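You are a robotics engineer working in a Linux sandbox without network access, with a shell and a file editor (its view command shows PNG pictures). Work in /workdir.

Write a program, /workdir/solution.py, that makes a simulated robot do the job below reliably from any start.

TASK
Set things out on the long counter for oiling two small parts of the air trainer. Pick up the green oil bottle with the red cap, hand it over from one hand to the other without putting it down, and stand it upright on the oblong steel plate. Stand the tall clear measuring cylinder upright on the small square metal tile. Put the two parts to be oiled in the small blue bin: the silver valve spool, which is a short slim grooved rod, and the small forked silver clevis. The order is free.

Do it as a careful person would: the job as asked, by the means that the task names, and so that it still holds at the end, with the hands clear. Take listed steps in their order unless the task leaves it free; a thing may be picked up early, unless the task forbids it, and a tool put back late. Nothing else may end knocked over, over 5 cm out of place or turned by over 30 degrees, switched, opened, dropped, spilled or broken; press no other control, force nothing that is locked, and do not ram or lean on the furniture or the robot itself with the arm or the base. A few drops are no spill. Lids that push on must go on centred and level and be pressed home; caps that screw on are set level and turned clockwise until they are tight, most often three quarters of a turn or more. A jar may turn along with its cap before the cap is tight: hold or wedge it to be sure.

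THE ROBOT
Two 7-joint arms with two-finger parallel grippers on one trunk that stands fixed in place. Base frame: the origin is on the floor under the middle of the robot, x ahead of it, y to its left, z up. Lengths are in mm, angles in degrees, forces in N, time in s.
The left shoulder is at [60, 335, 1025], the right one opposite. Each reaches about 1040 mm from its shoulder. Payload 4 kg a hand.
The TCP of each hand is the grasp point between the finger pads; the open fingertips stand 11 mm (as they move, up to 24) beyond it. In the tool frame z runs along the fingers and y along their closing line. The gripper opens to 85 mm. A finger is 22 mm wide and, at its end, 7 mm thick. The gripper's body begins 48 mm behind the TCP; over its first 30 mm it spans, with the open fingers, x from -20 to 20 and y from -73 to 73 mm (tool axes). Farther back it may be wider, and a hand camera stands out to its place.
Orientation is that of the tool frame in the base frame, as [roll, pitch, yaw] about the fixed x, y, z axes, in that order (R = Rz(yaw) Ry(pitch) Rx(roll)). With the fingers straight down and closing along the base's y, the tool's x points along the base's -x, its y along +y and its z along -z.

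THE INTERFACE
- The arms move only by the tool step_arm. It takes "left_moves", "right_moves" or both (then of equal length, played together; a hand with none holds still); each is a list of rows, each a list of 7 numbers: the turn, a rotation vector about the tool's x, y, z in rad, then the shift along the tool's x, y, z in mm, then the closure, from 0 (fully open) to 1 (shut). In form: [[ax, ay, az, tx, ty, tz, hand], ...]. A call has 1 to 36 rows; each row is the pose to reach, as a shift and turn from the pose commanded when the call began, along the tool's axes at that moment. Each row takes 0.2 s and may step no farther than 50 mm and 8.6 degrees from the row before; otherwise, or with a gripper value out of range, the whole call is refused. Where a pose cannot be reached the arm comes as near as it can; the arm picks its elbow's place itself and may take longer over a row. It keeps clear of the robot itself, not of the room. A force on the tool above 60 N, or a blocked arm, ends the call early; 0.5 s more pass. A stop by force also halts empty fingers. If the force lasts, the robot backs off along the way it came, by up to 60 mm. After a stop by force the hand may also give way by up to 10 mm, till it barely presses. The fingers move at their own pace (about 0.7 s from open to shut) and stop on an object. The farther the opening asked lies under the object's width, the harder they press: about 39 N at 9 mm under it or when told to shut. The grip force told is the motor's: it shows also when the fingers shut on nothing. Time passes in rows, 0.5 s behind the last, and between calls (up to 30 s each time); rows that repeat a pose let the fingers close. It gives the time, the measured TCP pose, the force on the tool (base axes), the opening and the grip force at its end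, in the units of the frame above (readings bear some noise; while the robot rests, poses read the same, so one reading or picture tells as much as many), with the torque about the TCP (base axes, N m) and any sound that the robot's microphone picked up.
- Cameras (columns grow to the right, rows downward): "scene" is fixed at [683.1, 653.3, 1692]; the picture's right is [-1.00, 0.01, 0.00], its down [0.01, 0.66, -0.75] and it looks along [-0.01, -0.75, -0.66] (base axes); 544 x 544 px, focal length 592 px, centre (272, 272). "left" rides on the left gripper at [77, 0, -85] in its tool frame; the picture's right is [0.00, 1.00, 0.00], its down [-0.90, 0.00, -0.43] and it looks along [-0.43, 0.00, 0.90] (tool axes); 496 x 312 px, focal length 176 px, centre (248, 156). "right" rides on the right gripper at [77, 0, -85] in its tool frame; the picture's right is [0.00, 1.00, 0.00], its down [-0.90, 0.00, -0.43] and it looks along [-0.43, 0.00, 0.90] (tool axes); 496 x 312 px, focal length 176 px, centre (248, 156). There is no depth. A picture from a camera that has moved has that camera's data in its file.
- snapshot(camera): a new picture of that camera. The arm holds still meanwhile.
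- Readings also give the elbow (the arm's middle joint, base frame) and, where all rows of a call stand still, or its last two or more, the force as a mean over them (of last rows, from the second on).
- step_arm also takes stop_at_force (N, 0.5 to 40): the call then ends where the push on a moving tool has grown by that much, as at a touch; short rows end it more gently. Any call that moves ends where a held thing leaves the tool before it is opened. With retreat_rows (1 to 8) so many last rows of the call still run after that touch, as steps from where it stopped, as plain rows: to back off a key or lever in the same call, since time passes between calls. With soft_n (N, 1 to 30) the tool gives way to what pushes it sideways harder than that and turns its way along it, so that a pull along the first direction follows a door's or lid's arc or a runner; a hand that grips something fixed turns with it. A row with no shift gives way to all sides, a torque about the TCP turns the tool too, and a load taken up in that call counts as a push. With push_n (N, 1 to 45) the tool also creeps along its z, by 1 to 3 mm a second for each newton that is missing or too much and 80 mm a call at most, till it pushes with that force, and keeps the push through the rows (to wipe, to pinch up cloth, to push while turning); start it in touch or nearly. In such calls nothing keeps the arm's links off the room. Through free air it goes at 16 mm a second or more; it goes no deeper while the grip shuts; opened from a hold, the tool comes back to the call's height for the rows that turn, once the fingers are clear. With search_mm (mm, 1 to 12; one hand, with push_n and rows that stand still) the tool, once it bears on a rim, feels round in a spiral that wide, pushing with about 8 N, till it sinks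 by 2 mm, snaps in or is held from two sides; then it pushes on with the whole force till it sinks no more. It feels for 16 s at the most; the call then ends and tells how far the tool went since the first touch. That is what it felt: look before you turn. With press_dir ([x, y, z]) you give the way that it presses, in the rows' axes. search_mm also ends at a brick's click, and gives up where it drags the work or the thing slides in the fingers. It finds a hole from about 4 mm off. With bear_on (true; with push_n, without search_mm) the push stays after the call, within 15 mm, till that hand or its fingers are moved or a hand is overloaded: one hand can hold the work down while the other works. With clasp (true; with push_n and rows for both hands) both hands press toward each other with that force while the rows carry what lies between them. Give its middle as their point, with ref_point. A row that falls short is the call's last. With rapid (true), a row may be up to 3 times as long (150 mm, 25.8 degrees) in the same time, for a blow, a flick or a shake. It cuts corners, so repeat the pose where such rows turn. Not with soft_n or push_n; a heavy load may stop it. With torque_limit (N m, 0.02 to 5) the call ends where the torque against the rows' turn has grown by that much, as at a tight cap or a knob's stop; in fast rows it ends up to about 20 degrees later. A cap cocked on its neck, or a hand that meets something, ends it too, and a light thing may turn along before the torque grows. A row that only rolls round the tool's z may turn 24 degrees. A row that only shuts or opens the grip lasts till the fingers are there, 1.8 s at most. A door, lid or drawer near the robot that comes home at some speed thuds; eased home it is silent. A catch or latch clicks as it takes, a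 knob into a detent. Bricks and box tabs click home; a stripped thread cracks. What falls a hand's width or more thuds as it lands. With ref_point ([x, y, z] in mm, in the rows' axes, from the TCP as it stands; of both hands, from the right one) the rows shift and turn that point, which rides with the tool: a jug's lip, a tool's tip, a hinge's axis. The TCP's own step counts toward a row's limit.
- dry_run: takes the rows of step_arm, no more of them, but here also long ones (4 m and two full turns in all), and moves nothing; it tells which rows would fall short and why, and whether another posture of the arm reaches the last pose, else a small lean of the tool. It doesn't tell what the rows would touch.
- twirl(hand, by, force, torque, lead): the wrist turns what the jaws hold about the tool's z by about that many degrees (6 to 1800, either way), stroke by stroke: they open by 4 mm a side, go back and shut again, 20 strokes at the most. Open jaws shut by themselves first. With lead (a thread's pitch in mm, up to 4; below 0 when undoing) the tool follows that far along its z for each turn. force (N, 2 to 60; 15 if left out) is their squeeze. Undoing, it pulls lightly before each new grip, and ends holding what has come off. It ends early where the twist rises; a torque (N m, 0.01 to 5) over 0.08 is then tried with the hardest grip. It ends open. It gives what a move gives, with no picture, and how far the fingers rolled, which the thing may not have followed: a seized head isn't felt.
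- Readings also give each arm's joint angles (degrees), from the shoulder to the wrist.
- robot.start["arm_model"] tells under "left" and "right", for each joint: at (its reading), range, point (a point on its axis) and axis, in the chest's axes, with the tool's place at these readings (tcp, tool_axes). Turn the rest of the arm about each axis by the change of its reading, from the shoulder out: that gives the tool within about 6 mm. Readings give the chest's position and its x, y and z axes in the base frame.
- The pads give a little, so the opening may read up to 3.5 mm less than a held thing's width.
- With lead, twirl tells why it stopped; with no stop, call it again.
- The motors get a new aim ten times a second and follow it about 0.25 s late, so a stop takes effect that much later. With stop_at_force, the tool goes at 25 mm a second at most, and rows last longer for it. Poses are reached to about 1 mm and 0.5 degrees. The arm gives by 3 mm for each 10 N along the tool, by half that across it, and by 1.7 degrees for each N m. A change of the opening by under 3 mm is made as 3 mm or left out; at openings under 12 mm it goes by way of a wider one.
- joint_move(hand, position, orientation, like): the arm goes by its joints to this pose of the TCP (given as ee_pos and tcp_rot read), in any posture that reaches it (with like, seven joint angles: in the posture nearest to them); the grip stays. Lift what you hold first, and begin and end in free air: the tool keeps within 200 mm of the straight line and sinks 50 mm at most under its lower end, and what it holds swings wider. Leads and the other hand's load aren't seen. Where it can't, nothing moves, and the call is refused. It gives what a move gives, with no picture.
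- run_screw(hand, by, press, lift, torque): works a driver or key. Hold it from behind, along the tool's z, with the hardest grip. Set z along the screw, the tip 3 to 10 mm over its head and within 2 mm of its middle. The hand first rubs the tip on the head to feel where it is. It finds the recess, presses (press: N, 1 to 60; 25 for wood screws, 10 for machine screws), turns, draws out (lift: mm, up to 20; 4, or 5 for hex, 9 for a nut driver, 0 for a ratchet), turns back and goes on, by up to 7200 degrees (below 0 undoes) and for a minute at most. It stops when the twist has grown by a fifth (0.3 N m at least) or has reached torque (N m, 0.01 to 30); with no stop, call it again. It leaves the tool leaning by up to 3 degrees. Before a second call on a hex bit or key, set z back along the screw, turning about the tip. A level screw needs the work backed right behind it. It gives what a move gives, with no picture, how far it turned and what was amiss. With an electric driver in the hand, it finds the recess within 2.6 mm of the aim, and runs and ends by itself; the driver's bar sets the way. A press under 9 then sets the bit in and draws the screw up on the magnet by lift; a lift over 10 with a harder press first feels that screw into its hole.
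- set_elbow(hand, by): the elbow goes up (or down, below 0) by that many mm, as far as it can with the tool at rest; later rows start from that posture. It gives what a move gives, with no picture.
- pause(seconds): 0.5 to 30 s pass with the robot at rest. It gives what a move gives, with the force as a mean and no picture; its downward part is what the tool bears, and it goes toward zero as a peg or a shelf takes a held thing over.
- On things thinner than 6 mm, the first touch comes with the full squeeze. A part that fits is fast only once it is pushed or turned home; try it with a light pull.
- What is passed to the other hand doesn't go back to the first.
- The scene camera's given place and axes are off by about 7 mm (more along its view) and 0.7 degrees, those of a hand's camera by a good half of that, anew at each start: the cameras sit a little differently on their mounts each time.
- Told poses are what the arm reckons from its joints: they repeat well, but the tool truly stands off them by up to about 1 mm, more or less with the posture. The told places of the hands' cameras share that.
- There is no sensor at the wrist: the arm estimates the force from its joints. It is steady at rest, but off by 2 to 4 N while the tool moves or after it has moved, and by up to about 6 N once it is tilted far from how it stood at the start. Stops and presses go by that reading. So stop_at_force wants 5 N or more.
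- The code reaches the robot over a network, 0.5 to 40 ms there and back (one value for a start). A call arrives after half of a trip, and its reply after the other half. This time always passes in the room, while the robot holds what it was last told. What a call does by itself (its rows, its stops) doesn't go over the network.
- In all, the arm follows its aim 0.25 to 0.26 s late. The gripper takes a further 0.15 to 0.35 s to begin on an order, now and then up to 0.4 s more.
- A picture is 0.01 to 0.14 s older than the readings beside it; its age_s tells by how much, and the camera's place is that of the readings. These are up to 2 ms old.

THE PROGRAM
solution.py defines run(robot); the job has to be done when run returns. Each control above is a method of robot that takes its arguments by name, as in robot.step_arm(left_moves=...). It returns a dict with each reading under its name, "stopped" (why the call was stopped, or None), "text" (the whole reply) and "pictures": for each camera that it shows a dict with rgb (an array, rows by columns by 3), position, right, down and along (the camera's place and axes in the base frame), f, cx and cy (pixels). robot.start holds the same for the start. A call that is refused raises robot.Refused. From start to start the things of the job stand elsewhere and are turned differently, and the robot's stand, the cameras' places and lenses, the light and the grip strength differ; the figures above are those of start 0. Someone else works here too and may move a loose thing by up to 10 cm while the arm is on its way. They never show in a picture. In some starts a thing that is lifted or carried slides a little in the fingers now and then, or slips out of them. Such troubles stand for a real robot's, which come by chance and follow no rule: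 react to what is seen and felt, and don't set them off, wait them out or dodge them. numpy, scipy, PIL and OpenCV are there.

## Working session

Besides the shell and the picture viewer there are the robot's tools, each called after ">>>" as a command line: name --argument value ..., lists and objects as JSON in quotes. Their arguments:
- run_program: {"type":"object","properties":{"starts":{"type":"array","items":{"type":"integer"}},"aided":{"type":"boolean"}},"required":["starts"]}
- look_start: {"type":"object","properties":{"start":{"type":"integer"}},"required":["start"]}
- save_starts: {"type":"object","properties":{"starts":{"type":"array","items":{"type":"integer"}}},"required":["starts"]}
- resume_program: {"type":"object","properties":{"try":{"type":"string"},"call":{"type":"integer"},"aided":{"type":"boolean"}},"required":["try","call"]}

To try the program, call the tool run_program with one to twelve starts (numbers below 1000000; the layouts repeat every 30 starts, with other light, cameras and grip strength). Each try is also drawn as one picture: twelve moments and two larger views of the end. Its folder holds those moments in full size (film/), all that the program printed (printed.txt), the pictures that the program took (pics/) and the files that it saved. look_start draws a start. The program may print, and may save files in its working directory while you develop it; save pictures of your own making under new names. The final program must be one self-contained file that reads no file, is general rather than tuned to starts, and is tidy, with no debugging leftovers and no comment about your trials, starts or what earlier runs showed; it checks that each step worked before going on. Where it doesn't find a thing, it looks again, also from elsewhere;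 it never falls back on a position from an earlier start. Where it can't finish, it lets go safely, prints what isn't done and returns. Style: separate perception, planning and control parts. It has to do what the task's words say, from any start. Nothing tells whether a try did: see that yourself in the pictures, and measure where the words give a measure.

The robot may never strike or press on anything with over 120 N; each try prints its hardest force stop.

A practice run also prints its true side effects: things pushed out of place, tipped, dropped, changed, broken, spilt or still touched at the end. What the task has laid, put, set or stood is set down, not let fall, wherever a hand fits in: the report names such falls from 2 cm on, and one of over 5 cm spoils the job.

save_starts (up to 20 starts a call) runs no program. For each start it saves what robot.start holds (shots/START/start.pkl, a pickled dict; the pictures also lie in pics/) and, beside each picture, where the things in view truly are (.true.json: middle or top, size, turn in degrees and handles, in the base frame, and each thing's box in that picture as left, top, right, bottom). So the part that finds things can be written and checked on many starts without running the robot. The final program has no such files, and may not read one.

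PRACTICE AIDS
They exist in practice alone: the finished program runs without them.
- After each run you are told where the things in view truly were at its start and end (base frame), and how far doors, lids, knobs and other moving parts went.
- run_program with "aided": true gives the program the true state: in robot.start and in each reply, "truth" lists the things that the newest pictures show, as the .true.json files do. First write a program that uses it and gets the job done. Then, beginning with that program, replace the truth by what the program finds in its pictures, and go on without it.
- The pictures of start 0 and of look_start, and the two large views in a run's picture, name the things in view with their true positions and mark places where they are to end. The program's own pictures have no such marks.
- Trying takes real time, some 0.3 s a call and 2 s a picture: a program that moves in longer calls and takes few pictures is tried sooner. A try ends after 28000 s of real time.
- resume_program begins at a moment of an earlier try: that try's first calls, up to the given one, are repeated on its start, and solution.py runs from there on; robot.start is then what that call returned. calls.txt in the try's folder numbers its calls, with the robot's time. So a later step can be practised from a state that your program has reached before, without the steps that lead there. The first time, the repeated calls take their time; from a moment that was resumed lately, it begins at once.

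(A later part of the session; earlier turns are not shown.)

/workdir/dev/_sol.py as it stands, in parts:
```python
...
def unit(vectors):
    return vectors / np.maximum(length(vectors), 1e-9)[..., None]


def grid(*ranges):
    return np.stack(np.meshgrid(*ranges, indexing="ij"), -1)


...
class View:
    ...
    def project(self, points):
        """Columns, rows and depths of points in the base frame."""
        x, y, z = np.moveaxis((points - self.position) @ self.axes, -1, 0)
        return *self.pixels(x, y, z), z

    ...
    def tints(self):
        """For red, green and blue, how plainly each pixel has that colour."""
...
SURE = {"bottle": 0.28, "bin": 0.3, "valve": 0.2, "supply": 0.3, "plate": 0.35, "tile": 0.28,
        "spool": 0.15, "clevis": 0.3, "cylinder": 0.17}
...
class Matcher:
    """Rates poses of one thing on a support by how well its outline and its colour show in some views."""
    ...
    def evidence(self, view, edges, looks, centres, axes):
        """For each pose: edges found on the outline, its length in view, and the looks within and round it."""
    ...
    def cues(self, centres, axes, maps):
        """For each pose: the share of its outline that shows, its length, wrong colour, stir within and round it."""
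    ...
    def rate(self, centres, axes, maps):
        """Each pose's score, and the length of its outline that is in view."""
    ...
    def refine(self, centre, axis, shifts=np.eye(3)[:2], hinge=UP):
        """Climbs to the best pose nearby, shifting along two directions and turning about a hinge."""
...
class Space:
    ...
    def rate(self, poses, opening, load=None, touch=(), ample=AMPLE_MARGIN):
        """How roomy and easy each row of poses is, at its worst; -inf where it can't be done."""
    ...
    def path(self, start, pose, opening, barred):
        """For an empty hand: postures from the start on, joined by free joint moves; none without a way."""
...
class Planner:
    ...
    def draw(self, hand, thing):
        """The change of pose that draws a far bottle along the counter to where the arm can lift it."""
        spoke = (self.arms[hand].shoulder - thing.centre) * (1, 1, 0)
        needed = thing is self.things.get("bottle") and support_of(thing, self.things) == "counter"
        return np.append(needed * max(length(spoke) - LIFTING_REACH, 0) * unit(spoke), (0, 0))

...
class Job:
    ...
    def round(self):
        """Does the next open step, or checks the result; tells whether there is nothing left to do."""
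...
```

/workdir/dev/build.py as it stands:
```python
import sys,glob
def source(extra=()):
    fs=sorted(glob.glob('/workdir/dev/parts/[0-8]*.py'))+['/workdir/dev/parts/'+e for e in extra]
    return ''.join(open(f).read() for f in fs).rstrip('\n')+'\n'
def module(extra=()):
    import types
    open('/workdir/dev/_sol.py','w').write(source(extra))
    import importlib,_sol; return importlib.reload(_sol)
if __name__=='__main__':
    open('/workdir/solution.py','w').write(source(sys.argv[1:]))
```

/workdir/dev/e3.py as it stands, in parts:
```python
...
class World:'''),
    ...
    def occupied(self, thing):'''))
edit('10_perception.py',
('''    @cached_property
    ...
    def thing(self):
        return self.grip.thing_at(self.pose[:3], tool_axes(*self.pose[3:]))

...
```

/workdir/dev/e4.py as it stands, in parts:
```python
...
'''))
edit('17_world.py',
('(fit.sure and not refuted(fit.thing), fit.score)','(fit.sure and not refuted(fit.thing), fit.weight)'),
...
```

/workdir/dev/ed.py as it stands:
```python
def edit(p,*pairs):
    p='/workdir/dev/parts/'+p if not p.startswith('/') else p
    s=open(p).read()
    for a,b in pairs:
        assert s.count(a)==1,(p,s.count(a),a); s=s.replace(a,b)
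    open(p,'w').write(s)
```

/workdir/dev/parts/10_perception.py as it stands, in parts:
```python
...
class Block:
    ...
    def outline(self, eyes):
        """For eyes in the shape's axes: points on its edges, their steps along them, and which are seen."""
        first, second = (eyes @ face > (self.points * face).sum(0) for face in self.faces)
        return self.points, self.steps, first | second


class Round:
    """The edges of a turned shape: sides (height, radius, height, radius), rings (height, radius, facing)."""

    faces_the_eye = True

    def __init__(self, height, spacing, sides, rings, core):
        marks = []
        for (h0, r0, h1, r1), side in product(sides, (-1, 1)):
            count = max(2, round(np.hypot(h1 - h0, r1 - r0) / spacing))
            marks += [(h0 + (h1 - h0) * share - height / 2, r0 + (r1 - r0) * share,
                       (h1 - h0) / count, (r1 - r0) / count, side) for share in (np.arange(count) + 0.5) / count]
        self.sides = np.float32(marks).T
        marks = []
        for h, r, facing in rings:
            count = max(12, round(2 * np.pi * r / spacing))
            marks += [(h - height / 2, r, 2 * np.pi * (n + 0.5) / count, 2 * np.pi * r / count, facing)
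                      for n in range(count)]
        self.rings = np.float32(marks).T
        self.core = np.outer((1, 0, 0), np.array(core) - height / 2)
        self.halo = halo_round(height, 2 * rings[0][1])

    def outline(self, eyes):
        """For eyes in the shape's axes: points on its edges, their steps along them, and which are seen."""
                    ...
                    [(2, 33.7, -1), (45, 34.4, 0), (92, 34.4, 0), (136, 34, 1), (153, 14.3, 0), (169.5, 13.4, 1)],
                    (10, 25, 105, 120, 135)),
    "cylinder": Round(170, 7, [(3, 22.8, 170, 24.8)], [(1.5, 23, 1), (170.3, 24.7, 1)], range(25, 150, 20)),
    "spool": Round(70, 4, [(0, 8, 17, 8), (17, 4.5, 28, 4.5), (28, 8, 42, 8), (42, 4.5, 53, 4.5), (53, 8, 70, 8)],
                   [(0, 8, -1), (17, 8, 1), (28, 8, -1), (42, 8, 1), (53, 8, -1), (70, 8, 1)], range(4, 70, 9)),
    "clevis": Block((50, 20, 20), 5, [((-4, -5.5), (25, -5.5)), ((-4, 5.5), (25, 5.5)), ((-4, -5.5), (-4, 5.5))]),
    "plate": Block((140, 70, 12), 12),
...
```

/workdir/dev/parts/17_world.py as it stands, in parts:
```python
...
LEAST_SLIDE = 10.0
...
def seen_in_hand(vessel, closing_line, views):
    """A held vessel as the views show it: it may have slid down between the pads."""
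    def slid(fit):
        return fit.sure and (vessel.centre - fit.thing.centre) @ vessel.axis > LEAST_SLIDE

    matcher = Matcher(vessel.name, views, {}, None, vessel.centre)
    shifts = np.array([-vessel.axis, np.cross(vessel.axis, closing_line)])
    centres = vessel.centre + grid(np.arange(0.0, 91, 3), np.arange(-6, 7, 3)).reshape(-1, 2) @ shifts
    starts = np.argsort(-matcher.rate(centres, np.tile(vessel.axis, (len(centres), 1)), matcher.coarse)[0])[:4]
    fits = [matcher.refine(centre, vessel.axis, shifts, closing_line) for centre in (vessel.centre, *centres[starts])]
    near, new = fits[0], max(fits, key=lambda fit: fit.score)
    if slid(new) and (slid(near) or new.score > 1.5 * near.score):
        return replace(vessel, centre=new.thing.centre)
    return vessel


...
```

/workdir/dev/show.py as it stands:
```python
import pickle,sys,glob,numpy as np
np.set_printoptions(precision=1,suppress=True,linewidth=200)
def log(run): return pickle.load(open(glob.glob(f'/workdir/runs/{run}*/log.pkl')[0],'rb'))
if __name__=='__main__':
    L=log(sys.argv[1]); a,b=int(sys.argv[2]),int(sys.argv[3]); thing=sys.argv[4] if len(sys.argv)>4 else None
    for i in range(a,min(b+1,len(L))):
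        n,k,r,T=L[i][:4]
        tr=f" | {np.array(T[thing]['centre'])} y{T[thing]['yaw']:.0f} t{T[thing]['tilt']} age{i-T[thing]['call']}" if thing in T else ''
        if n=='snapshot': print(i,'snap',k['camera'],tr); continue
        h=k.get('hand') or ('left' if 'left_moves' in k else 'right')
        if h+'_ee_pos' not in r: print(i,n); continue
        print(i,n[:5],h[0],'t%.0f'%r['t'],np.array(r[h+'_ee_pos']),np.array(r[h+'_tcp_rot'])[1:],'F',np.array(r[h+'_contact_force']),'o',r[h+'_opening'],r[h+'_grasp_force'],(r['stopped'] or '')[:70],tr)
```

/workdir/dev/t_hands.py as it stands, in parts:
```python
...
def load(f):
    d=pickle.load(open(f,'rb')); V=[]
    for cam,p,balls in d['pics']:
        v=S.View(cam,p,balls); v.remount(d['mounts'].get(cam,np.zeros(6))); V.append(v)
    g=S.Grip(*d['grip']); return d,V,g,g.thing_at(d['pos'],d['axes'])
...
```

```bash
cd /workdir/dev; export OMP_NUM_THREADS=1 OPENBLAS_NUM_THREADS=1; cat > t_hands2.py <<'E'
import t_hands as H,sys,numpy as np,cv2,data
S=H.S; np.set_printoptions(precision=2,suppress=True,linewidth=220); ims=[]
for n in sys.argv[1:]:
    d,V,g,ld=H.load(f'/workdir/hands/{n}.pkl'); m=S.Matcher(g.name,V,{},None,ld.centre); cl=d['axes'][:,1]
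    shifts=np.array([-ld.axis,np.cross(ld.axis,cl)])
    print(n,'h%.0f slid %.0f'%(g.height,d['slid']))
    for s in (0,15,30,45,60,75,90,d['slid']):
        f=m.refine(ld.centre-s*ld.axis,ld.axis,shifts,cl); t=f.thing
        print('   %.0f -> %.0f tilt %.0f score %.2f'%(s,(ld.centre-t.centre)@ld.axis,np.degrees(np.arccos(min(1,t.axis@ld.axis))),f.score),np.ravel(m.cues(t.centre[None],t.axis[None],m.fine)),' '.join('%.2f/%.0f f%.1f/%.1f'%(e[0]/(e[1]+1e-9),e[1],e[2],e[4]) for e in (m.evidence(v,*mp,t.centre[None],t.axis[None])[0] for v,mp in zip(V,m.fine))))
    ims.append(np.hstack([cv2.resize(data.draw(S,v,[S.replace(ld,centre=ld.centre-d['slid']*ld.axis)],1),(312*v.rgb.shape[1]//v.rgb.shape[0],312)) for v in V]))
cv2.imwrite('m0.png',np.vstack(ims)[...,::-1])
E
python3 t_hands2.py 021_start68_048_r 022_start68_040_r 022_start79_099_l 025_start101_356_l
```

```text
021_start68_048_r h35 slid 52
   0 -> 9 tilt 2 score 0.25 [  0.26 754.97   0.18   0.57   0.29] 0.24/269 f0.7/3.0 0.00/0 f0.0/0.0 0.30/486 f0.3/5.0
   15 -> 9 tilt 2 score 0.25 [  0.26 754.97   0.18   0.57   0.29] 0.24/269 f0.7/3.0 0.00/0 f0.0/0.0 0.30/486 f0.3/5.0
   30 -> 21 tilt 0 score 0.24 [  0.24 724.76   0.15   0.5    0.33] 0.09/253 f0.0/3.0 0.00/0 f0.0/0.0 0.36/472 f0.8/5.0
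   45 -> 51 tilt 6 score 0.31 [  0.34 893.05   0.3    0.37   0.43] 0.32/273 f1.2/5.0 0.00/0 f0.0/0.0 0.37/620 f1.4/5.0
   60 -> 51 tilt 6 score 0.31 [  0.34 893.05   0.3    0.37   0.43] 0.32/273 f1.2/5.0 0.00/0 f0.0/0.0 0.37/620 f1.4/5.0
   75 -> 63 tilt 6 score 0.18 [  0.24 821.54   0.52   0.34   0.4 ] 0.14/246 f0.9/3.3 0.00/0 f0.0/0.0 0.31/575 f3.2/5.0
   90 -> 91 tilt 9 score 0.13 [  0.18 577.49   0.53   0.41   0.31] 0.13/173 f1.3/1.7 0.00/0 f0.0/0.0 0.22/404 f2.0/5.0
   52 -> 50 tilt 0 score 0.37 [  0.51 829.41   0.52   0.43   0.34] 0.57/261 f0.8/4.0 0.00/0 f0.0/0.0 0.53/568 f3.6/5.0
022_start68_040_r h35 slid 29
   0 -> 2 tilt 0 score 0.40 [  0.42 276.04   0.21   0.48   0.4 ] 0.24/103 f0.4/1.6 0.00/0 f0.0/0.0 0.68/173 f0.0/2.5
   15 -> 27 tilt 3 score 0.40 [  0.41 580.06   0.14   0.33   0.46] 0.33/62 f0.4/1.0 0.00/0 f0.0/0.0 0.47/518 f0.0/5.0
   30 -> 27 tilt 4 score 0.40 [  0.41 577.43   0.14   0.33   0.47] 0.33/62 f0.3/0.9 0.00/0 f0.0/0.0 0.47/516 f0.1/5.0
   45 -> 40 tilt 8 score 0.25 [  0.26 625.53   0.14   0.33   0.55] 0.21/47 f0.4/0.7 0.00/0 f0.0/0.0 0.29/579 f0.0/5.0
   60 -> 48 tilt 8 score 0.21 [  0.22 645.9    0.23   0.38   0.58] 0.18/59 f1.1/1.4 0.00/0 f0.0/0.0 0.25/587 f0.0/5.0
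   75 -> 70 tilt 8 score 0.13 [  0.18 525.64   0.5    0.22   0.27] 0.01/53 f0.8/1.1 0.00/0 f0.0/0.0 0.22/473 f2.0/5.0
   90 -> 104 tilt 8 score 0.19 [  0.26 484.12   0.54   0.3    0.22] 0.17/79 f1.1/1.1 0.00/0 f0.0/0.0 0.32/405 f2.0/5.0
   29 -> 27 tilt 4 score 0.40 [  0.41 579.61   0.14   0.33   0.44] 0.33/61 f0.3/0.9 0.00/0 f0.0/0.0 0.47/518 f0.0/5.0
022_start79_099_l h35 slid 14
   0 -> -1 tilt 2 score 0.26 [  0.3  318.41   0.33   0.39   0.45] 0.07/37 f0.0/0.0 0.40/182 f0.1/2.7 0.38/100 f0.8/1.0
   15 -> 14 tilt 0 score 0.40 [  0.42 500.77   0.2    0.21   0.7 ] 0.00/0 f0.0/0.0 0.41/448 f0.1/5.0 0.96/53 f0.7/0.7
   30 -> 36 tilt 1 score 0.23 [  0.23 579.13   0.19   0.36   0.45] 0.00/0 f0.0/0.0 0.23/521 f0.0/5.0 0.48/58 f0.7/1.1
   45 -> 36 tilt 1 score 0.23 [  0.23 579.13   0.19   0.36   0.45] 0.00/0 f0.0/0.0 0.23/521 f0.0/5.0 0.48/58 f0.7/1.1
   60 -> 49 tilt 5 score 0.21 [  0.22 607.81   0.15   0.3    0.52] 0.00/0 f0.0/0.0 0.24/535 f0.0/5.0 0.22/73 f0.6/1.8
   75 -> 84 tilt 4 score 0.29 [  0.33 547.3    0.34   0.47   0.36] 0.00/0 f0.0/0.0 0.40/413 f2.0/5.0 0.25/134 f0.6/3.5
   90 -> 84 tilt 4 score 0.29 [  0.33 547.3    0.34   0.47   0.36] 0.00/0 f0.0/0.0 0.40/413 f2.0/5.0 0.25/134 f0.6/3.5
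   14 -> 14 tilt 0 score 0.40 [  0.41 499.27   0.21   0.21   0.7 ] 0.00/0 f0.0/0.0 0.40/446 f0.1/5.0 0.96/53 f0.7/0.7
025_start101_356_l h80 slid 52
   0 -> 4 tilt 6 score 0.17 [  0.2  764.75   0.37   0.5    0.44] 0.03/207 f1.0/1.7 0.30/516 f1.3/5.0 0.07/41 f0.0/0.5
   15 -> 28 tilt 3 score 0.16 [  0.18 849.87   0.34   0.56   0.36] 0.02/210 f1.7/2.6 0.29/539 f1.0/5.0 0.04/101 f0.0/1.4
   30 -> 38 tilt 4 score 0.24 [  0.25 847.03   0.2    0.4    0.39] 0.11/185 f1.4/2.4 0.37/510 f0.0/5.0 0.11/153 f0.0/1.9
   45 -> 48 tilt 1 score 0.21 [  0.21 798.11   0.13   0.4    0.41] 0.29/167 f0.8/3.0 0.22/458 f0.0/5.0 0.18/174 f0.2/2.8
   60 -> 48 tilt 1 score 0.21 [  0.21 798.11   0.13   0.4    0.41] 0.29/167 f0.8/3.0 0.22/458 f0.0/5.0 0.18/174 f0.2/2.8
   75 -> 94 tilt 9 score 0.34 [  0.38 779.26   0.3    0.37   0.38] 0.40/247 f2.5/3.9 0.32/238 f0.0/5.0 0.48/295 f1.0/4.0
   90 -> 94 tilt 9 score 0.34 [  0.38 779.26   0.3    0.37   0.38] 0.40/247 f2.5/3.9 0.32/238 f0.0/5.0 0.48/295 f1.0/4.0
   52 -> 46 tilt 0 score 0.21 [  0.21 787.65   0.14   0.39   0.39] 0.22/169 f1.0/2.5 0.24/457 f0.0/5.0 0.21/161 f0.0/2.6
```

View /workdir/dev/m0.png

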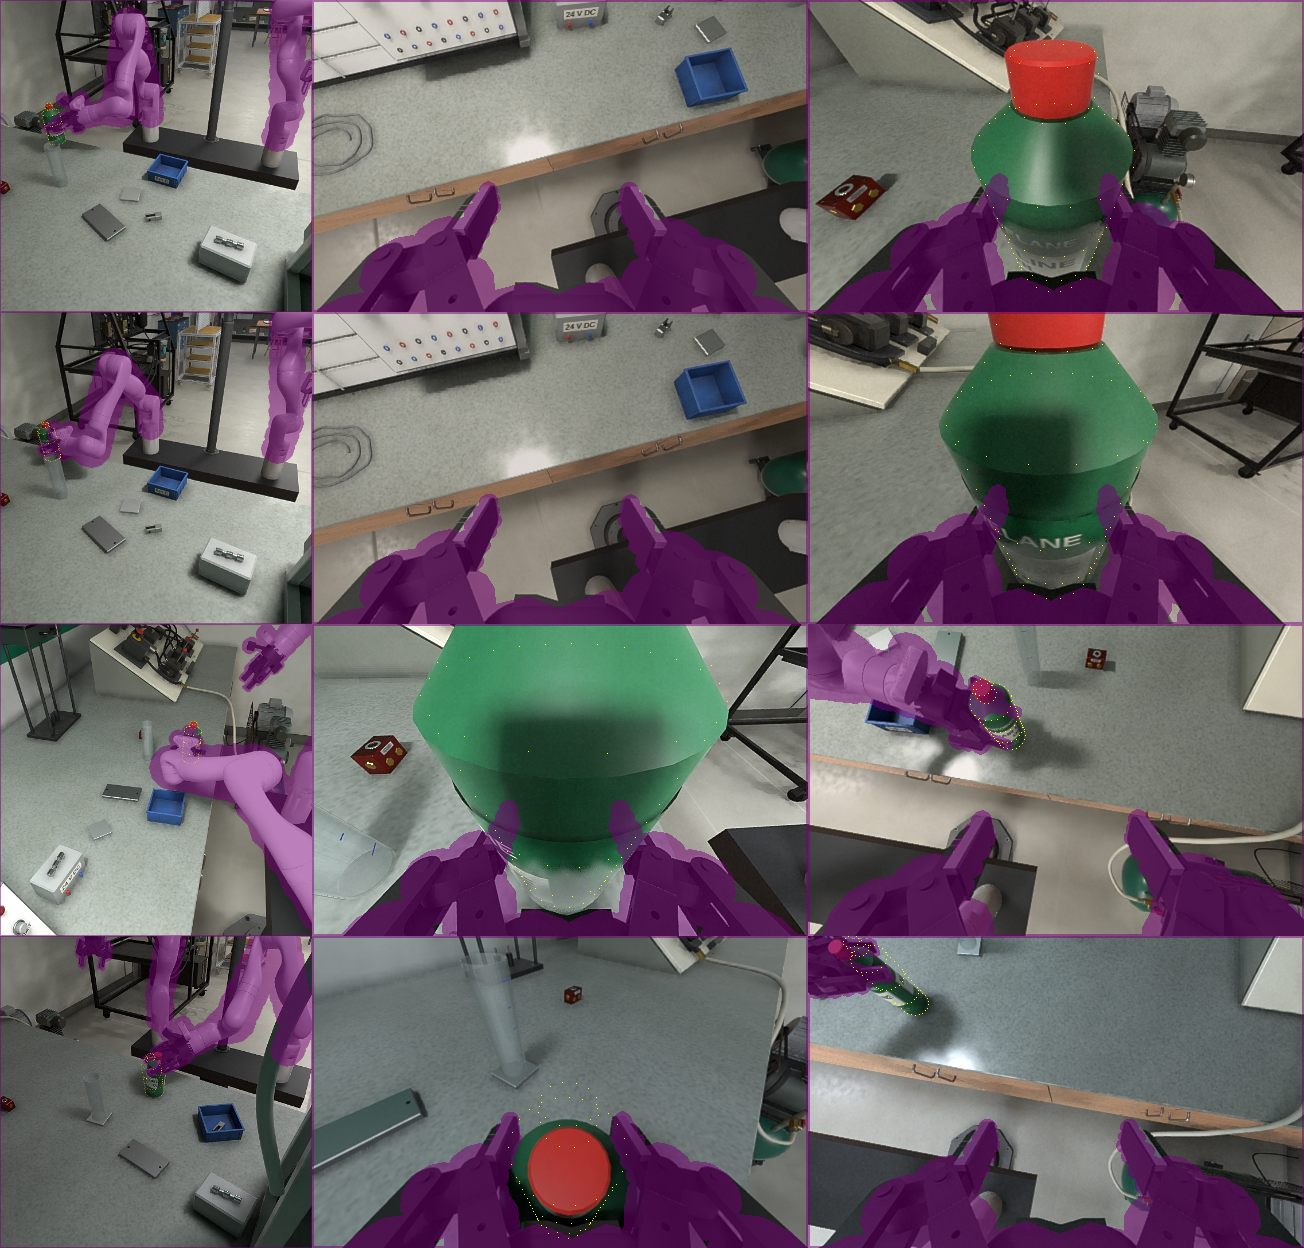

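```bash
cd /workdir/dev; export OMP_NUM_THREADS=1 OPENBLAS_NUM_THREADS=1; rm -rf parts_ctx5; cp -r parts parts_ctx7; cat > t_hands3.py <<'E'
"""records, for each extracted look, refined fits from many starts with a colour silhouette measure"""
import t_hands as H,sys,glob,os,pickle,numpy as np,cv2
S=H.S
def rings(t,prof):
    a=t.axis; u=S.unit(np.cross(a,(0.3,1,0.1))); w=np.cross(a,u); ang=np.radians(np.arange(0,360,20))
    return np.concatenate([t.centre+(h-85)*a+r*(np.outer(np.cos(ang),u)+np.outer(np.sin(ang),w)) for h,r in prof])
def fill(v,pts):
    m=np.zeros(v.rgb.shape[:2],np.uint8); c,r,z=v.project(pts)
    if (z>2).sum()>2: cv2.fillConvexPoly(m,cv2.convexHull(np.int32(np.stack([c,r],-1)[z>2].round())),1)
    return m>0
def colour(t,V):
    out=[]
    for v in V:
        cap=fill(v,rings(t,((153,14.3),(170,14.3))))&v.free; body=fill(v,rings(t,((92,34),(136,34),(153,14.3))))&v.free&~cap; whole=fill(v,rings(t,((0,34),(136,34),(153,14.3))))&v.free&~cap
        tint=v.tints[...,:2].max(-1)
        out.append((v.tints[cap,0].sum(),cap.sum(),v.tints[body,1].sum(),body.sum(),v.tints[whole,1].sum(),whole.sum(),(v.tints[...,0]*v.free).sum(),(v.tints[...,1]*v.free).sum()))
    return out
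def one(f):
    d,V,g,ld=H.load(f)
    if g.name!='bottle': return None
    m=S.Matcher(g.name,V,{},None,ld.centre); cl=d['axes'][:,1]; shifts=np.array([-ld.axis,np.cross(ld.axis,cl)]); rows=[]
    for s in np.arange(0,91,9.):
        fit=m.refine(ld.centre-s*ld.axis,ld.axis,shifts,cl); t=fit.thing
        rows.append(((ld.centre-t.centre)@ld.axis,fit.score,np.ravel(m.cues(t.centre[None],t.axis[None],m.fine)),np.array(colour(t,V))))
    return os.path.basename(f)[:-4],d['hand'],g.height,d['slid'],d['tilt'],rows
if __name__=='__main__':
    from multiprocessing import Pool
    with Pool(2) as p: D=[d for d in p.map(one,sorted(glob.glob('/workdir/hands/*.pkl')),4) if d]
    pickle.dump(D,open('/tmp/h3.pkl','wb'))
E
time python3 t_hands3.py
cat > /tmp/a.py <<'E'
import pickle,numpy as np
D=pickle.load(open('/tmp/h3.pkl','rb'))
def ev(name,f):
    M=[]
    for n,h,ht,slid,tilt,rows in D:
        if tilt>15: continue
        s=np.array([r[0] for r in rows]); v=np.array([f(r,h) for r in rows]); good=abs(s-slid)<7; bad=abs(s-slid)>11
        if good.any() and bad.any(): M.append((max(v[good].max(),0)/max(v[bad].max(),1e-6),n,round(ht),round(slid),round(s[bad][v[bad].argmax()])))
        elif not good.any(): M.append((0,n,round(ht),round(slid),-99))
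    M.sort(); print(name,np.percentile([m[0] for m in M],[1,3,10,50]).round(2),[('%.2f'%m[0],*m[1:]) for m in M[:7]])
ev('now',lambda r,h:r[1])
ev('edge',lambda r,h:r[2][0])
def iou(r,h,own=False):
    c=r[3][[1 if h=='left' else 2]].sum(0) if own else r[3].sum(0); return c
def gain(r,h):
    c=r[3].sum(0); return (2*c[0]-c[1])+(2*c[2]-c[3])+(c[4]-c[2])
ev('gain',gain)
ev('edge*gain',lambda r,h:max(gain(r,h),0)*r[2][0])
ev('edge*found',lambda r,h:r[2][0]*r[2][1]**.5)
def share(r,h):
    c=r[3].sum(0); return (c[0]+c[2])/(c[1]+c[3]+1)
ev('edge*share',lambda r,h:share(r,h)*r[2][0])
ev('edge*share2',lambda r,h:share(r,h)**2*r[2][0])
ev('edge*share2*len',lambda r,h:share(r,h)**2*r[2][0]*r[2][1]**.5)
E
python3 /tmp/a.py
```

```text
now [1.   1.08 1.26 1.62] [('0.53', '025_start101_356_l', 80, 52, 68), ('0.98', '019_start43_088_r', 88, 0, 37), ('0.99', '022_start68_040_r', 35, 29, 2), ('1.00', '019_start44_144_r', 35, 0, 15), ('1.02', '022_start79_119_l', 35, 16, 59), ('1.02', '023_start93_095_r', 35, 0, 21), ('1.03', '019_start42_138_r', 36, -1, 14)]
edge [1.01 1.1  1.26 1.67] [('0.54', '025_start101_356_l', 80, 52, 68), ('0.97', '022_start68_040_r', 35, 29, 2), ('1.01', '022_start79_119_l', 35, 16, 82), ('1.01', '023_start93_095_r', 35, 0, 21), ('1.03', '025_start103_095_l', 35, 0, 30), ('1.06', '019_start42_138_r', 36, -1, 14), ('1.07', '019_start43_068_r', 88, 0, 42)]
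gain [0.   1.   1.12 1.8 ] [('0.00', '020_start46_223_r', 35, 0, 48), ('0.00', '020_start62_178_r', 35, 1, 90), ('0.00', '022_start77_098_l', 36, 0, 17), ('0.00', '023_start92_147_r', 36, 1, 37), ('0.00', '025_start101_356_l', 80, 52, 68), ('0.92', '023_start98_064_r', 35, 0, 12), ('0.98', '020_start45_194_r', 35, 0, 16)]
edge*gain [0.   1.36 1.65 3.34] [('0.00', '020_start46_223_r', 35, 0, 14), ('0.00', '020_start62_178_r', 35, 1, 21), ('0.00', '022_start77_098_l', 36, 0, 17), ('0.00', '023_start92_147_r', 36, 1, 16), ('0.00', '025_start101_356_l', 80, 52, 68), ('1.06', '022_start76_142_r', 35, 0, 19), ('1.26', '023_start99_201_r', 35, 0, 17)]
edge*found [0.67 0.78 1.05 1.58] [('0.53', '023_start93_095_r', 35, 0, 55), ('0.57', '025_start101_356_l', 80, 52, 94), ('0.66', '022_start76_142_r', 35, 0, 29), ('0.66', '025_start103_095_l', 35, 0, 30), ('0.73', '023_start93_099_r', 35, 0, 54), ('0.73', '025_start103_088_l', 35, 0, 70), ('0.75', '023_start99_201_r', 35, 0, 18)]
edge*share [1.16 1.26 1.47 2.02] [('0.20', '025_start101_356_l', 80, 52, 68), ('1.04', '022_start76_142_r', 35, 0, 19), ('1.08', '023_start99_201_r', 35, 0, 18), ('1.16', '019_start42_138_r', 36, -1, 14), ('1.18', '023_start93_095_r', 35, 0, 21), ('1.18', '022_start79_040_r', 88, 26, 42), ('1.18', '023_start92_147_r', 36, 1, 17)]
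edge*share2 [1.08 1.29 1.5  2.33] [('0.07', '025_start101_356_l', 80, 52, 68), ('1.00', '022_start76_142_r', 35, 0, 19), ('1.05', '023_start99_201_r', 35, 0, 18), ('1.07', '023_start92_147_r', 36, 1, 17), ('1.14', '022_start79_040_r', 88, 26, 42), ('1.21', '020_start62_178_r', 35, 1, 90), ('1.22', '023_start93_095_r', 35, 0, 12)]
edge*share2*len [0.73 0.86 1.18 2.28] [('0.08', '025_start101_356_l', 80, 52, 68), ('0.65', '022_start76_142_r', 35, 0, 19), ('0.71', '023_start99_201_r', 35, 0, 18), ('0.72', '023_start93_095_r', 35, 0, 12), ('0.77', '023_start93_099_r', 35, 0, 15), ('0.80', '023_start92_147_r', 36, 1, 17), ('0.81', '022_start65_094_r', 36, 0, 15)]
real	1m46.805s
user	3m25.087s
sys	0m3.798s
```

```bash
cd /workdir/dev; export OMP_NUM_THREADS=1 OPENBLAS_NUM_THREADS=1; cat > /tmp/e.py <<'E'
from ed import edit
edit('10_perception.py',
('''    """The edges of a turned shape: sides (height, radius, height, radius), rings (height, radius, facing)."""
''','''    """The edges of a turned shape: sides (height, radius, height, radius), rings (height, radius, facing).

    Its core are places (height, offset from the axis) that lie well within its outline.
    """
'''),
('''        self.core = np.outer((1, 0, 0), np.array(core) - height / 2)
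''','''        self.core = np.array([(h - height / 2, offset, 0) for h, offset in core]).T
'''),
('''                    (10, 25, 105, 120, 135)),''','''                    [*product((12, 30, 146, 163), (-9, 9)), *product((102, 118, 134), (-27, -12, 12, 27))]),'''),
('''[(1.5, 23, 1), (170.3, 24.7, 1)], range(25, 150, 20)),''','''[(1.5, 23, 1), (170.3, 24.7, 1)],
                      product(range(25, 150, 20), [0])),'''),
('''(70, 8, 1)], range(4, 70, 9)),''','''(70, 8, 1)],
                   product(range(4, 70, 9), [0])),'''))
E
PYTHONPATH=. python3 /tmp/e.py; cat > t_hands4.py <<'E'
"""records near and best fits for gates"""
import t_hands as H,sys,glob,os,pickle,numpy as np,cv2
S=H.S
def fits(ld,cl,V):
    m=S.Matcher(ld.name,V,{},None,ld.centre); shifts=np.array([-ld.axis,np.cross(ld.axis,cl)]); rows=[]
    for s in np.arange(0,91,6.):
        fit=m.refine(ld.centre-s*ld.axis,ld.axis,shifts,cl); t=fit.thing
        rows.append((s,(ld.centre-t.centre)@ld.axis,fit.score,*np.ravel(m.cues(t.centre[None],t.axis[None],m.fine))))
    return np.array(rows)
def one(f):
    d,V,g,ld=H.load(f)
    return os.path.basename(f)[:-4],g.name,g.height,d['slid'],d['tilt'],fits(ld,d['axes'][:,1],V)
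if __name__=='__main__':
    from multiprocessing import Pool
    with Pool(2) as p: D=[d for d in p.map(one,sorted(glob.glob('/workdir/hands/*.pkl')),4) if d]
    pickle.dump(D,open('/tmp/h4.pkl','wb'))
E
time python3 t_hands4.py
cat > /tmp/a.py <<'E'
import pickle,numpy as np
D=pickle.load(open('/tmp/h4.pkl','rb'))
def ev(name,f,what='bottle'):
    M=[];U=[]
    for n,nm,ht,slid,tilt,r in D:
        if tilt>15 or nm!=what: continue
        s=r[:,1]; v=f(r[:,3],r[:,4],r[:,5],r[:,6]); good=abs(s-slid)<7; bad=abs(s-slid)>11
        if good.any() and bad.any(): (M if slid>9 else U).append((max(v[good].max(),0)/max(v[bad].max(),1e-6),n,round(ht),round(slid),round(s[bad][v[bad].argmax()])))
    for k,A in(('slid',M),('firm',U)):
        A.sort(); print(name,k,np.percentile([m[0] for m in A],[1,3,10,50]).round(2),[('%.2f'%m[0],*m[1:]) for m in A[:5]])
ev('now',lambda e,l,f,w:e*(1-f*f))
ev('lin',lambda e,l,f,w:e*(1-f))
ev('sq',lambda e,l,f,w:e*(1-f)**2)
ev('cyl',lambda e,l,f,w:e*(1-f*f)*(1-w),'cylinder')
ev('cyl edge',lambda e,l,f,w:e,'cylinder')
E
python3 /tmp/a.py
```

```text
now slid [1.09 1.2  1.33 1.8 ] [('0.51', '025_start101_356_l', 80, 52, 68), ('1.08', '022_start79_119_l', 35, 16, 1), ('1.17', '022_start79_092_l', 35, 14, -4), ('1.20', '022_start79_123_l', 35, 16, 0), ('1.20', '022_start79_044_r', 88, 27, 43)]
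now firm [1.04 1.23 1.38 1.68] [('0.91', '019_start42_138_r', 36, -1, 17), ('1.02', '022_start76_142_r', 35, 0, 16), ('1.03', '019_start43_088_r', 88, 0, 42), ('1.06', '019_start43_048_r', 88, 0, 37), ('1.14', '019_start37_145_l', 35, 1, 14)]
lin slid [1.15 1.23 1.34 1.76] [('0.42', '025_start101_356_l', 80, 52, 68), ('1.15', '022_start79_119_l', 35, 16, 1), ('1.17', '022_start79_103_l', 35, 14, 43), ('1.21', '022_start79_044_r', 88, 27, 43), ('1.26', '022_start79_048_r', 88, 27, 42)]
lin firm [0.98 1.17 1.36 1.73] [('0.86', '019_start42_138_r', 36, -1, 17), ('0.97', '022_start76_142_r', 35, 0, 16), ('0.98', '019_start43_088_r', 88, 0, 42), ('1.02', '019_start43_048_r', 88, 0, 37), ('1.09', '019_start37_145_l', 35, 1, 14)]
sq slid [1.06 1.23 1.34 1.67] [('0.32', '025_start101_356_l', 80, 52, 68), ('1.05', '022_start79_103_l', 35, 14, 43), ('1.18', '022_start79_048_r', 88, 27, 42), ('1.23', '022_start79_044_r', 88, 27, 43), ('1.25', '022_start79_119_l', 35, 16, 1)]
sq firm [0.89 1.06 1.37 1.76] [('0.79', '019_start42_138_r', 36, -1, 17), ('0.87', '019_start43_088_r', 88, 0, 38), ('0.89', '019_start44_144_r', 35, 0, 44), ('0.90', '022_start76_142_r', 35, 0, 16), ('0.93', '022_start72_225_r', 35, 0, 17)]
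cyl slid [1.19 1.2  1.25 1.41] [('1.18', '022_start74_066_l', 95, 94, 79), ('1.20', '021_start68_238_r', 95, 51, 87), ('1.24', '019_start42_049_l', 95, 12, 46), ('1.26', '022_start74_062_l', 95, 93, 78), ('1.28', '022_start74_053_l', 95, 93, 70)]
cyl firm [1.13 1.18 1.25 1.5 ] [('1.09', '022_start77_133_l', 96, -1, 16), ('1.14', '017_start15_053_r', 95, 0, 43), ('1.18', '023_start98_263_r', 95, 0, 80), ('1.18', '019_start43_169_l', 96, 0, 54), ('1.19', '019_start37_196_l', 96, 0, 19)]
cyl edge slid [1.21 1.24 1.28 1.43] [('1.19', '022_start74_066_l', 95, 94, 79), ('1.25', '019_start42_049_l', 95, 12, 47), ('1.27', '022_start74_062_l', 95, 93, 78), ('1.29', '022_start74_053_l', 95, 93, 70), ('1.31', '021_start68_238_r', 95, 51, 87)]
cyl edge firm [1.11 1.17 1.29 1.51] [('1.07', '022_start77_133_l', 96, -1, 16), ('1.11', '017_start15_053_r', 95, 0, 44), ('1.15', '021_start69_099_l', 95, 0, 14), ('1.19', '025_start109_157_r', 95, -1, 35), ('1.20', '019_start37_196_l', 96, 0, 19)]
real	1m24.730s
user	2m40.430s
sys	0m5.584s
```

```bash
cd /workdir/dev; export OMP_NUM_THREADS=1 OPENBLAS_NUM_THREADS=1; cat > /tmp/a.py <<'E'
import pickle,numpy as np
D=pickle.load(open('/tmp/h4.pkl','rb'))
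for what in('bottle','cylinder'):
    A=[];B=[];C=[]
    for n,nm,ht,slid,tilt,r in D:
        if nm!=what: continue
        s,v=r[:,1],r[:,2]; far=s>10
        best=v[far].max(); at=s[far][v[far].argmax()]
        near=v[0] if s[0]<=10 else 0.01
        (A if slid>9 else B).append((round(best/near,2),n,round(ht),round(slid),round(at),round(best,2),round(near,2),tilt))
    A.sort(); B.sort(reverse=True)
    print(what,'slid'); [print('  ',a) for a in A[:14]]
    print(what,'firm'); [print('  ',a) for a in B[:8]]
    print('lowest firm scores',sorted((b[6],b[1]) for b in B)[:8])
    print('lowest slid scores',sorted((b[5],b[1],b[7]) for b in A)[:22])
E
python3 /tmp/a.py
```

```text
bottle slid
   (np.float64(0.97), '025_start101_105_r', 88, 46, 34, np.float64(0.19), np.float64(0.2), 29)
   (np.float64(1.04), '025_start101_072_r', 88, 45, 41, np.float64(0.2), np.float64(0.2), 30)
   (np.float64(1.09), '022_start79_119_l', 35, 16, 17, np.float64(0.35), np.float64(0.32), 0)
   (np.float64(1.17), '022_start79_092_l', 35, 14, 14, np.float64(0.37), np.float64(0.32), 1)
   (np.float64(1.2), '022_start79_123_l', 35, 16, 15, np.float64(0.51), np.float64(0.42), 1)
   (np.float64(1.23), '025_start101_060_r', 88, 46, 32, np.float64(0.22), np.float64(0.18), 30)
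   (np.float64(1.27), '025_start101_068_r', 88, 45, 32, np.float64(0.21), np.float64(0.17), 30)
   (np.float64(1.28), '022_start68_040_r', 35, 29, 28, np.float64(0.5), np.float64(0.39), 0)
   (np.float64(1.34), '022_start79_107_l', 35, 15, 15, np.float64(0.45), np.float64(0.33), 1)
   (np.float64(1.38), '022_start79_111_l', 35, 15, 15, np.float64(0.47), np.float64(0.34), 1)
   (np.float64(1.38), '025_start101_064_r', 88, 45, 31, np.float64(0.24), np.float64(0.17), 30)
   (np.float64(1.41), '022_start79_103_l', 35, 14, 14, np.float64(0.46), np.float64(0.32), 1)
   (np.float64(1.45), '025_start101_101_r', 88, 46, 34, np.float64(0.2), np.float64(0.14), 29)
   (np.float64(1.49), '022_start79_099_l', 35, 14, 14, np.float64(0.41), np.float64(0.28), 1)
bottle firm
   (np.float64(1.17), '019_start42_138_r', 36, -1, 17, np.float64(0.36), np.float64(0.31), 0)
   (np.float64(1.06), '025_start103_095_l', 35, 0, 30, np.float64(0.33), np.float64(0.31), 0)
   (np.float64(1.0), '019_start43_048_r', 88, 0, 37, np.float64(0.27), np.float64(0.27), 0)
   (np.float64(0.98), '022_start76_142_r', 35, 0, 16, np.float64(0.37), np.float64(0.38), 0)
   (np.float64(0.97), '019_start43_088_r', 88, 0, 42, np.float64(0.28), np.float64(0.29), 0)
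   (np.float64(0.92), '019_start37_145_l', 35, 1, 14, np.float64(0.33), np.float64(0.36), 1)
   (np.float64(0.83), '022_start74_179_l', 89, 1, 15, np.float64(0.35), np.float64(0.42), 0)
   (np.float64(0.82), '025_start109_111_l', 36, 0, 56, np.float64(0.28), np.float64(0.35), 0)
lowest firm scores [(np.float64(0.27), '019_start43_048_r'), (np.float64(0.29), '019_start43_088_r'), (np.float64(0.31), '019_start42_138_r'), (np.float64(0.31), '025_start103_095_l'), (np.float64(0.32), '020_start46_223_r'), (np.float64(0.33), '019_start43_068_r'), (np.float64(0.35), '020_start62_178_r'), (np.float64(0.35), '025_start109_111_l')]
lowest slid scores [(np.float64(0.16), '025_start101_084_r', 30), (np.float64(0.17), '025_start101_080_r', 30), (np.float64(0.18), '025_start101_093_r', 29), (np.float64(0.19), '025_start101_089_r', 29), (np.float64(0.19), '025_start101_097_r', 29), (np.float64(0.19), '025_start101_105_r', 29), (np.float64(0.2), '025_start101_072_r', 30), (np.float64(0.2), '025_start101_101_r', 29), (np.float64(0.21), '025_start101_056_r', 30), (np.float64(0.21), '025_start101_068_r', 30), (np.float64(0.22), '025_start101_060_r', 30), (np.float64(0.24), '025_start101_064_r', 30), (np.float64(0.24), '025_start101_076_r', 30), (np.float64(0.26), '025_start101_052_r', 35), (np.float64(0.35), '022_start79_119_l', 0), (np.float64(0.37), '022_start79_092_l', 1), (np.float64(0.39), '025_start104_153_r', 0), (np.float64(0.4), '025_start101_048_r', 7), (np.float64(0.41), '022_start79_099_l', 1), (np.float64(0.42), '025_start104_157_r', 0), (np.float64(0.44), '021_start68_044_r', 0), (np.float64(0.45), '020_start62_133_l', 0)]
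cylinder slid
   (np.float64(1.64), '021_start68_226_r', 95, 51, 49, np.float64(0.33), np.float64(0.2), 0)
   (np.float64(1.75), '025_start105_065_r', 95, 14, 13, np.float64(0.35), np.float64(0.2), 3)
   (np.float64(1.77), '025_start105_041_r', 95, 14, 16, np.float64(0.39), np.float64(0.22), 3)
   (np.float64(1.93), '021_start68_238_r', 95, 51, 49, np.float64(0.37), np.float64(0.19), 0)
   (np.float64(1.93), '025_start105_061_r', 95, 14, 16, np.float64(0.35), np.float64(0.18), 3)
   (np.float64(1.98), '025_start105_045_r', 95, 14, 16, np.float64(0.31), np.float64(0.16), 3)
   (np.float64(2.03), '021_start68_230_r', 95, 50, 48, np.float64(0.33), np.float64(0.16), 0)
   (np.float64(2.23), '021_start68_234_r', 95, 51, 50, np.float64(0.29), np.float64(0.13), 0)
   (np.float64(2.28), '025_start105_053_r', 95, 15, 16, np.float64(0.4), np.float64(0.18), 3)
   (np.float64(2.29), '025_start105_049_r', 95, 14, 16, np.float64(0.4), np.float64(0.17), 3)
   (np.float64(2.55), '022_start74_049_l', 95, 49, 47, np.float64(0.44), np.float64(0.17), 0)
   (np.float64(2.61), '022_start74_053_l', 95, 93, 89, np.float64(0.44), np.float64(0.17), 1)
   (np.float64(2.72), '025_start102_048_l', 95, 66, 66, np.float64(0.5), np.float64(0.18), 0)
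   (np.float64(2.9), '025_start102_045_l', 95, 66, 66, np.float64(0.48), np.float64(0.17), 0)
cylinder firm
   (np.float64(1.07), '023_start98_263_r', 95, 0, 80, np.float64(0.2), np.float64(0.19), 0)
   (np.float64(0.92), '022_start77_133_l', 96, -1, 16, np.float64(0.26), np.float64(0.28), 0)
   (np.float64(0.89), '017_start15_053_r', 95, 0, 43, np.float64(0.26), np.float64(0.29), 0)
   (np.float64(0.88), '019_start37_196_l', 96, 0, 19, np.float64(0.19), np.float64(0.21), 0)
   (np.float64(0.85), '019_start43_169_l', 96, 0, 54, np.float64(0.25), np.float64(0.3), 0)
   (np.float64(0.84), '025_start109_157_r', 95, -1, 35, np.float64(0.21), np.float64(0.26), 0)
   (np.float64(0.83), '021_start69_099_l', 95, 0, 14, np.float64(0.32), np.float64(0.38), 0)
   (np.float64(0.8), '023_start94_154_l', 95, 1, 70, np.float64(0.28), np.float64(0.35), 0)
lowest firm scores [(np.float64(0.19), '023_start98_263_r'), (np.float64(0.21), '019_start37_196_l'), (np.float64(0.22), '017_start37_059_l'), (np.float64(0.25), '019_start37_200_l'), (np.float64(0.25), '022_start68_209_r'), (np.float64(0.25), '023_start95_170_l'), (np.float64(0.26), '017_start34_053_l'), (np.float64(0.26), '025_start109_157_r')]
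lowest slid scores [(np.float64(0.28), '019_start42_053_l', 0), (np.float64(0.29), '021_start68_234_r', 0), (np.float64(0.31), '025_start105_045_r', 3), (np.float64(0.33), '021_start68_226_r', 0), (np.float64(0.33), '021_start68_230_r', 0), (np.float64(0.35), '025_start105_061_r', 3), (np.float64(0.35), '025_start105_065_r', 3), (np.float64(0.37), '019_start42_049_l', 1), (np.float64(0.37), '021_start68_238_r', 0), (np.float64(0.38), '019_start42_057_l', 1), (np.float64(0.39), '025_start102_041_l', 0), (np.float64(0.39), '025_start105_041_r', 3), (np.float64(0.4), '025_start105_049_r', 3), (np.float64(0.4), '025_start105_053_r', 3), (np.float64(0.42), '025_start105_057_r', 3), (np.float64(0.44), '019_start42_041_l', 1), (np.float64(0.44), '022_start74_049_l', 0), (np.float64(0.44), '022_start74_053_l', 1), (np.float64(0.44), '022_start74_056_l', 1), (np.float64(0.45), '019_start42_045_l', 1), (np.float64(0.45), '022_start74_059_l', 1), (np.float64(0.45), '022_start74_066_l', 1)]
```

```bash
cd /workdir/dev; export OMP_NUM_THREADS=1 OPENBLAS_NUM_THREADS=1; cat > /tmp/e.py <<'E'
from ed import edit
edit('17_world.py',
('''        return fit.sure and (vessel.centre - fit.thing.centre) @ vessel.axis > LEAST_SLIDE
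''','''        return fit.score > 0.6 * SURE[vessel.name] and (vessel.centre - fit.thing.centre) @ vessel.axis > LEAST_SLIDE
'''),
('np.arange(-6, 7, 3)','np.arange(-12, 13, 3)'),
('new.score > 1.5 * near.score','new.score > 1.25 * near.score'))
E
PYTHONPATH=. python3 /tmp/e.py; python3 t_hands.py; python3 show.py 025_start101 256 283 bottle | grep -v "snap [lr]";  python3 show.py 025_start101 325 360 bottle | grep -v "snap [lr]"
```

```text
bottle 338 slid 125
  missed [('022_start68_040_r', 35, 29, 0, 0), ('022_start79_092_l', 35, 14, 0, 1), ('022_start79_119_l', 35, 16, 0, 0), ('022_start79_123_l', 35, 16, 0, 1), ('025_start101_052_r', 88, 44, 33, 35), ('025_start101_056_r', 88, 46, 31, 30), ('025_start101_060_r', 88, 46, 0, 30), ('025_start101_064_r', 88, 45, 31, 30), ('025_start101_068_r', 88, 45, 32, 30), ('025_start101_072_r', 88, 45, 0, 30), ('025_start101_076_r', 88, 45, 32, 30), ('025_start101_080_r', 88, 45, 34, 30), ('025_start101_084_r', 88, 45, 26, 30), ('025_start101_089_r', 88, 46, 34, 29), ('025_start101_093_r', 88, 46, 31, 29), ('025_start101_097_r', 88, 46, 33, 29), ('025_start101_101_r', 88, 46, 38, 29), ('025_start101_105_r', 88, 46, 0, 29), ('025_start101_356_l', 80, 52, 93, 5)]
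  false []
  false again [('025_start101_356_l', 80, 52, 41)]
cylinder 112 slid 25
  missed []
  false []
  false again []
257 step_ l t307 [ 672.6  221.2 1007.4] [-20.  -11.5] F [ 1.1 -0.2  0.5] o 84.9 0.1   | [747. -36. 934.] y23 t90 age0
258 joint l t310 [ 720.6  123.3 1016.4] [-5.7 41. ] F [ 1.  -2.1  1.5] o 84.9 0.0   | [747. -36. 934.] y23 t90 age0
259 snap scene  | [747. -36. 934.] y23 t90 age0
262 joint l t316 [ 730.8    2.6 1015.1] [ 20.1 112.8] F [ 1.8 -2.6  0. ] o 84.9 0.2   | [747. -36. 934.] y23 t90 age0
263 snap scene  | [747. -36. 934.] y23 t90 age0
266 step_ l t319 [736.9 -12.1 967.1] [ 20.1 113.3] F [ 0.  -2.1  1.1] o 84.9 0.1   | [747. -36. 934.] y23 t90 age0
267 snap scene  | [747. -36. 934.] y23 t90 age0
270 step_ l t322 [740.6 -24.2 935. ] [ 19.9 111.8] F [ 0.8 -1.2  0.7] o 84.9 0.0   | [747. -36. 934.] y23 t90 age0
271 step_ l t324 [740.4 -24.  935.3] [ 20.  111.8] F [ 1.5 -2.   0.5] o 72.8 0.2   | [747. -36. 934.] y23 t90 age0
272 step_ l t325 [740.5 -23.9 935.5] [ 20.  111.8] F [ 2.6 -2.   0.4] o 66.7 30.1   | [746. -37. 933.] y23 t90 age0
273 step_ l t327 [741.  -23.8 963.6] [ 19.7 111.8] F [ 0.4 -1.8 -5.6] o 66.7 29.8   | [746. -37. 962.] y23 t90 age0
274 snap scene  | [746. -37. 962.] y23 t90 age0
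277 step_ l t360 [652.7 -52.4 986.7] [10.2 90.8] F [ 1.8 -3.3 -4.9] o 66.7 30.0   | [653. -66. 982.] y5 t80 age0
278 snap scene  | [653. -66. 982.] y5 t80 age0
281 step_ l t363 [ 588.7  -71.4 1006.4] [ 3.5 75.6] F [ 0.9 -2.2 -0.7] o 56.7 0.0 stopped in row 6 (left hand): the held thing left the tool; the comman  | [620. -64. 934.] y-6 t90 age0
282 step_ l t364 [ 588.7  -71.4 1006.1] [ 3.5 75.6] F [ 0.5 -2.6 -1. ] o 84.9 0.0   | [620. -64. 934.] y-6 t90 age0
283 step_ l t366 [ 588.7  -70.9 1047.5] [ 3.6 75.7] F [ 1.1 -1.3 -0.8] o 84.9 0.0   | [620. -64. 934.] y-6 t90 age0
326 step_ l t431 [619.3 -70.8 934.9] [20.  83.8] F [ 1.  -1.8  1.1] o 84.9 0.0   | [620. -64. 934.] y-6 t90 age0
327 step_ l t432 [619.3 -70.7 935.3] [19.7 83.6] F [ 1.1 -2.4  0.8] o 72.8 0.0   | [620. -64. 934.] y-6 t90 age0
328 step_ l t434 [619.2 -70.5 935.1] [19.7 83.6] F [ 0.9 -2.4  0.6] o 66.3 29.5   | [620. -64. 933.] y-6 t90 age0
329 step_ l t435 [619.  -70.3 963.6] [19.8 83.7] F [ 1.2 -3.2 -4.8] o 66.3 30.0   | [620. -64. 962.] y-6 t90 age0
330 snap scene  | [620. -64. 962.] y-6 t90 age0
333 step_ l t438 [579.  -68.2 984.9] [20.1 83.8] F [ 0.  -2.  -6.3] o 66.3 29.9   | [580. -62. 983.] y-6 t90 age0
334 snap scene  | [580. -62. 983.] y-6 t90 age0
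337 step_ l t441 [586.9 -67.9 993.9] [ 2.4 57.6] F [ 0.6 -0.9 -5.2] o 66.3 29.0   | [591. -62. 994.] y-25 t73 age0
338 snap scene  | [591. -62. 994.] y-25 t73 age0
341 step_ l t444 [ 593.9  -66.6 1002.8] [-14.4  30.5] F [-0.2 -1.1 -4.1] o 66.3 29.5   | [ 599.  -63. 1005.] y-46 t56 age0
342 snap scene  | [ 599.  -63. 1005.] y-46 t56 age0
345 step_ l t447 [ 601.5  -65.6 1010.2] [-31.3   4.3] F [ 2.7 -0.9 -3.5] o 66.3 29.1   | [ 607.  -65. 1014.] y-68 t39 age0
346 snap scene  | [ 607.  -65. 1014.] y-68 t39 age0
349 step_ l t450 [ 609.3  -66.1 1019.5] [-48.7 -21.9] F [ 1.9 -1.5 -2.1] o 66.3 29.3   | [ 613.  -67. 1025.] y-91 t22 age0
350 snap scene  | [ 613.  -67. 1025.] y-91 t22 age0
353 step_ l t453 [ 615.6  -64.9 1032.7] [-65.2 -48.3] F [-0.8 -2.   7.6] o 67.3 30.5   | [604. -52. 987.] y-114 t5 age0
354 snap scene  | [604. -52. 987.] y-114 t5 age0
357 step_ l t456 [ 616.8  -63.1 1121.9] [-66.  -49.3] F [ 1.6 -3.4  4. ] o 57.4 0.0 stopped in row 8 (left hand): the held thing left the tool; the comman  | [611. -60. 986.] y-115 t2 age0
358 step_ l t458 [ 617.   -63.1 1121.5] [-65.9 -49.3] F [ 2.1 -3.3  4. ] o 84.9 0.0   | [609. -57. 985.] y-115 t0 age0
359 step_ l t461 [ 616.6  -62.7 1252.4] [-65.9 -49.3] F [ 1.3 -0.7  3.1] o 84.9 0.1   | [609. -57. 985.] y-115 t0 age0
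360 snap scene  | [609. -57. 985.] y-115 t0 age0
```

```bash
cd /workdir/dev; export OMP_NUM_THREADS=1 OPENBLAS_NUM_THREADS=1; cat > /tmp/e.py <<'E'
from ed import edit
edit('17_world.py',
('''    centres = vessel.centre + grid(np.arange(0.0, 91, 3), np.arange(-12, 13, 3)).reshape(-1, 2) @ shifts
    starts = np.argsort(-matcher.rate(centres, np.tile(vessel.axis, (len(centres), 1)), matcher.coarse)[0])[:4]
    fits = [matcher.refine(centre, vessel.axis, shifts, closing_line) for centre in (vessel.centre, *centres[starts])]
''','''    fits = [matcher.refine(vessel.centre - slide * vessel.axis, vessel.axis, shifts, closing_line)
            for slide in range(0, 91, 7)]
'''))
E
PYTHONPATH=. python3 /tmp/e.py; time python3 t_hands.py
```

```text
bottle 338 slid 125
  missed [('022_start68_040_r', 35, 29, 0, 0), ('022_start79_092_l', 35, 14, 0, 1), ('022_start79_119_l', 35, 16, 0, 0), ('022_start79_123_l', 35, 16, 0, 1), ('025_start101_052_r', 88, 44, 33, 35), ('025_start101_056_r', 88, 46, 35, 30), ('025_start101_060_r', 88, 46, 0, 30), ('025_start101_064_r', 88, 45, 31, 30), ('025_start101_068_r', 88, 45, 32, 30), ('025_start101_072_r', 88, 45, 0, 30), ('025_start101_076_r', 88, 45, 32, 30), ('025_start101_080_r', 88, 45, 34, 30), ('025_start101_084_r', 88, 45, 0, 30), ('025_start101_089_r', 88, 46, 32, 29), ('025_start101_093_r', 88, 46, 31, 29), ('025_start101_097_r', 88, 46, 32, 29), ('025_start101_101_r', 88, 46, 34, 29), ('025_start101_105_r', 88, 46, 0, 29), ('025_start101_356_l', 80, 52, 61, 5)]
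  false []
  false again []
cylinder 112 slid 25
  missed []
  false []
  false again []
real	1m29.904s
user	2m49.029s
sys	0m6.846s
```

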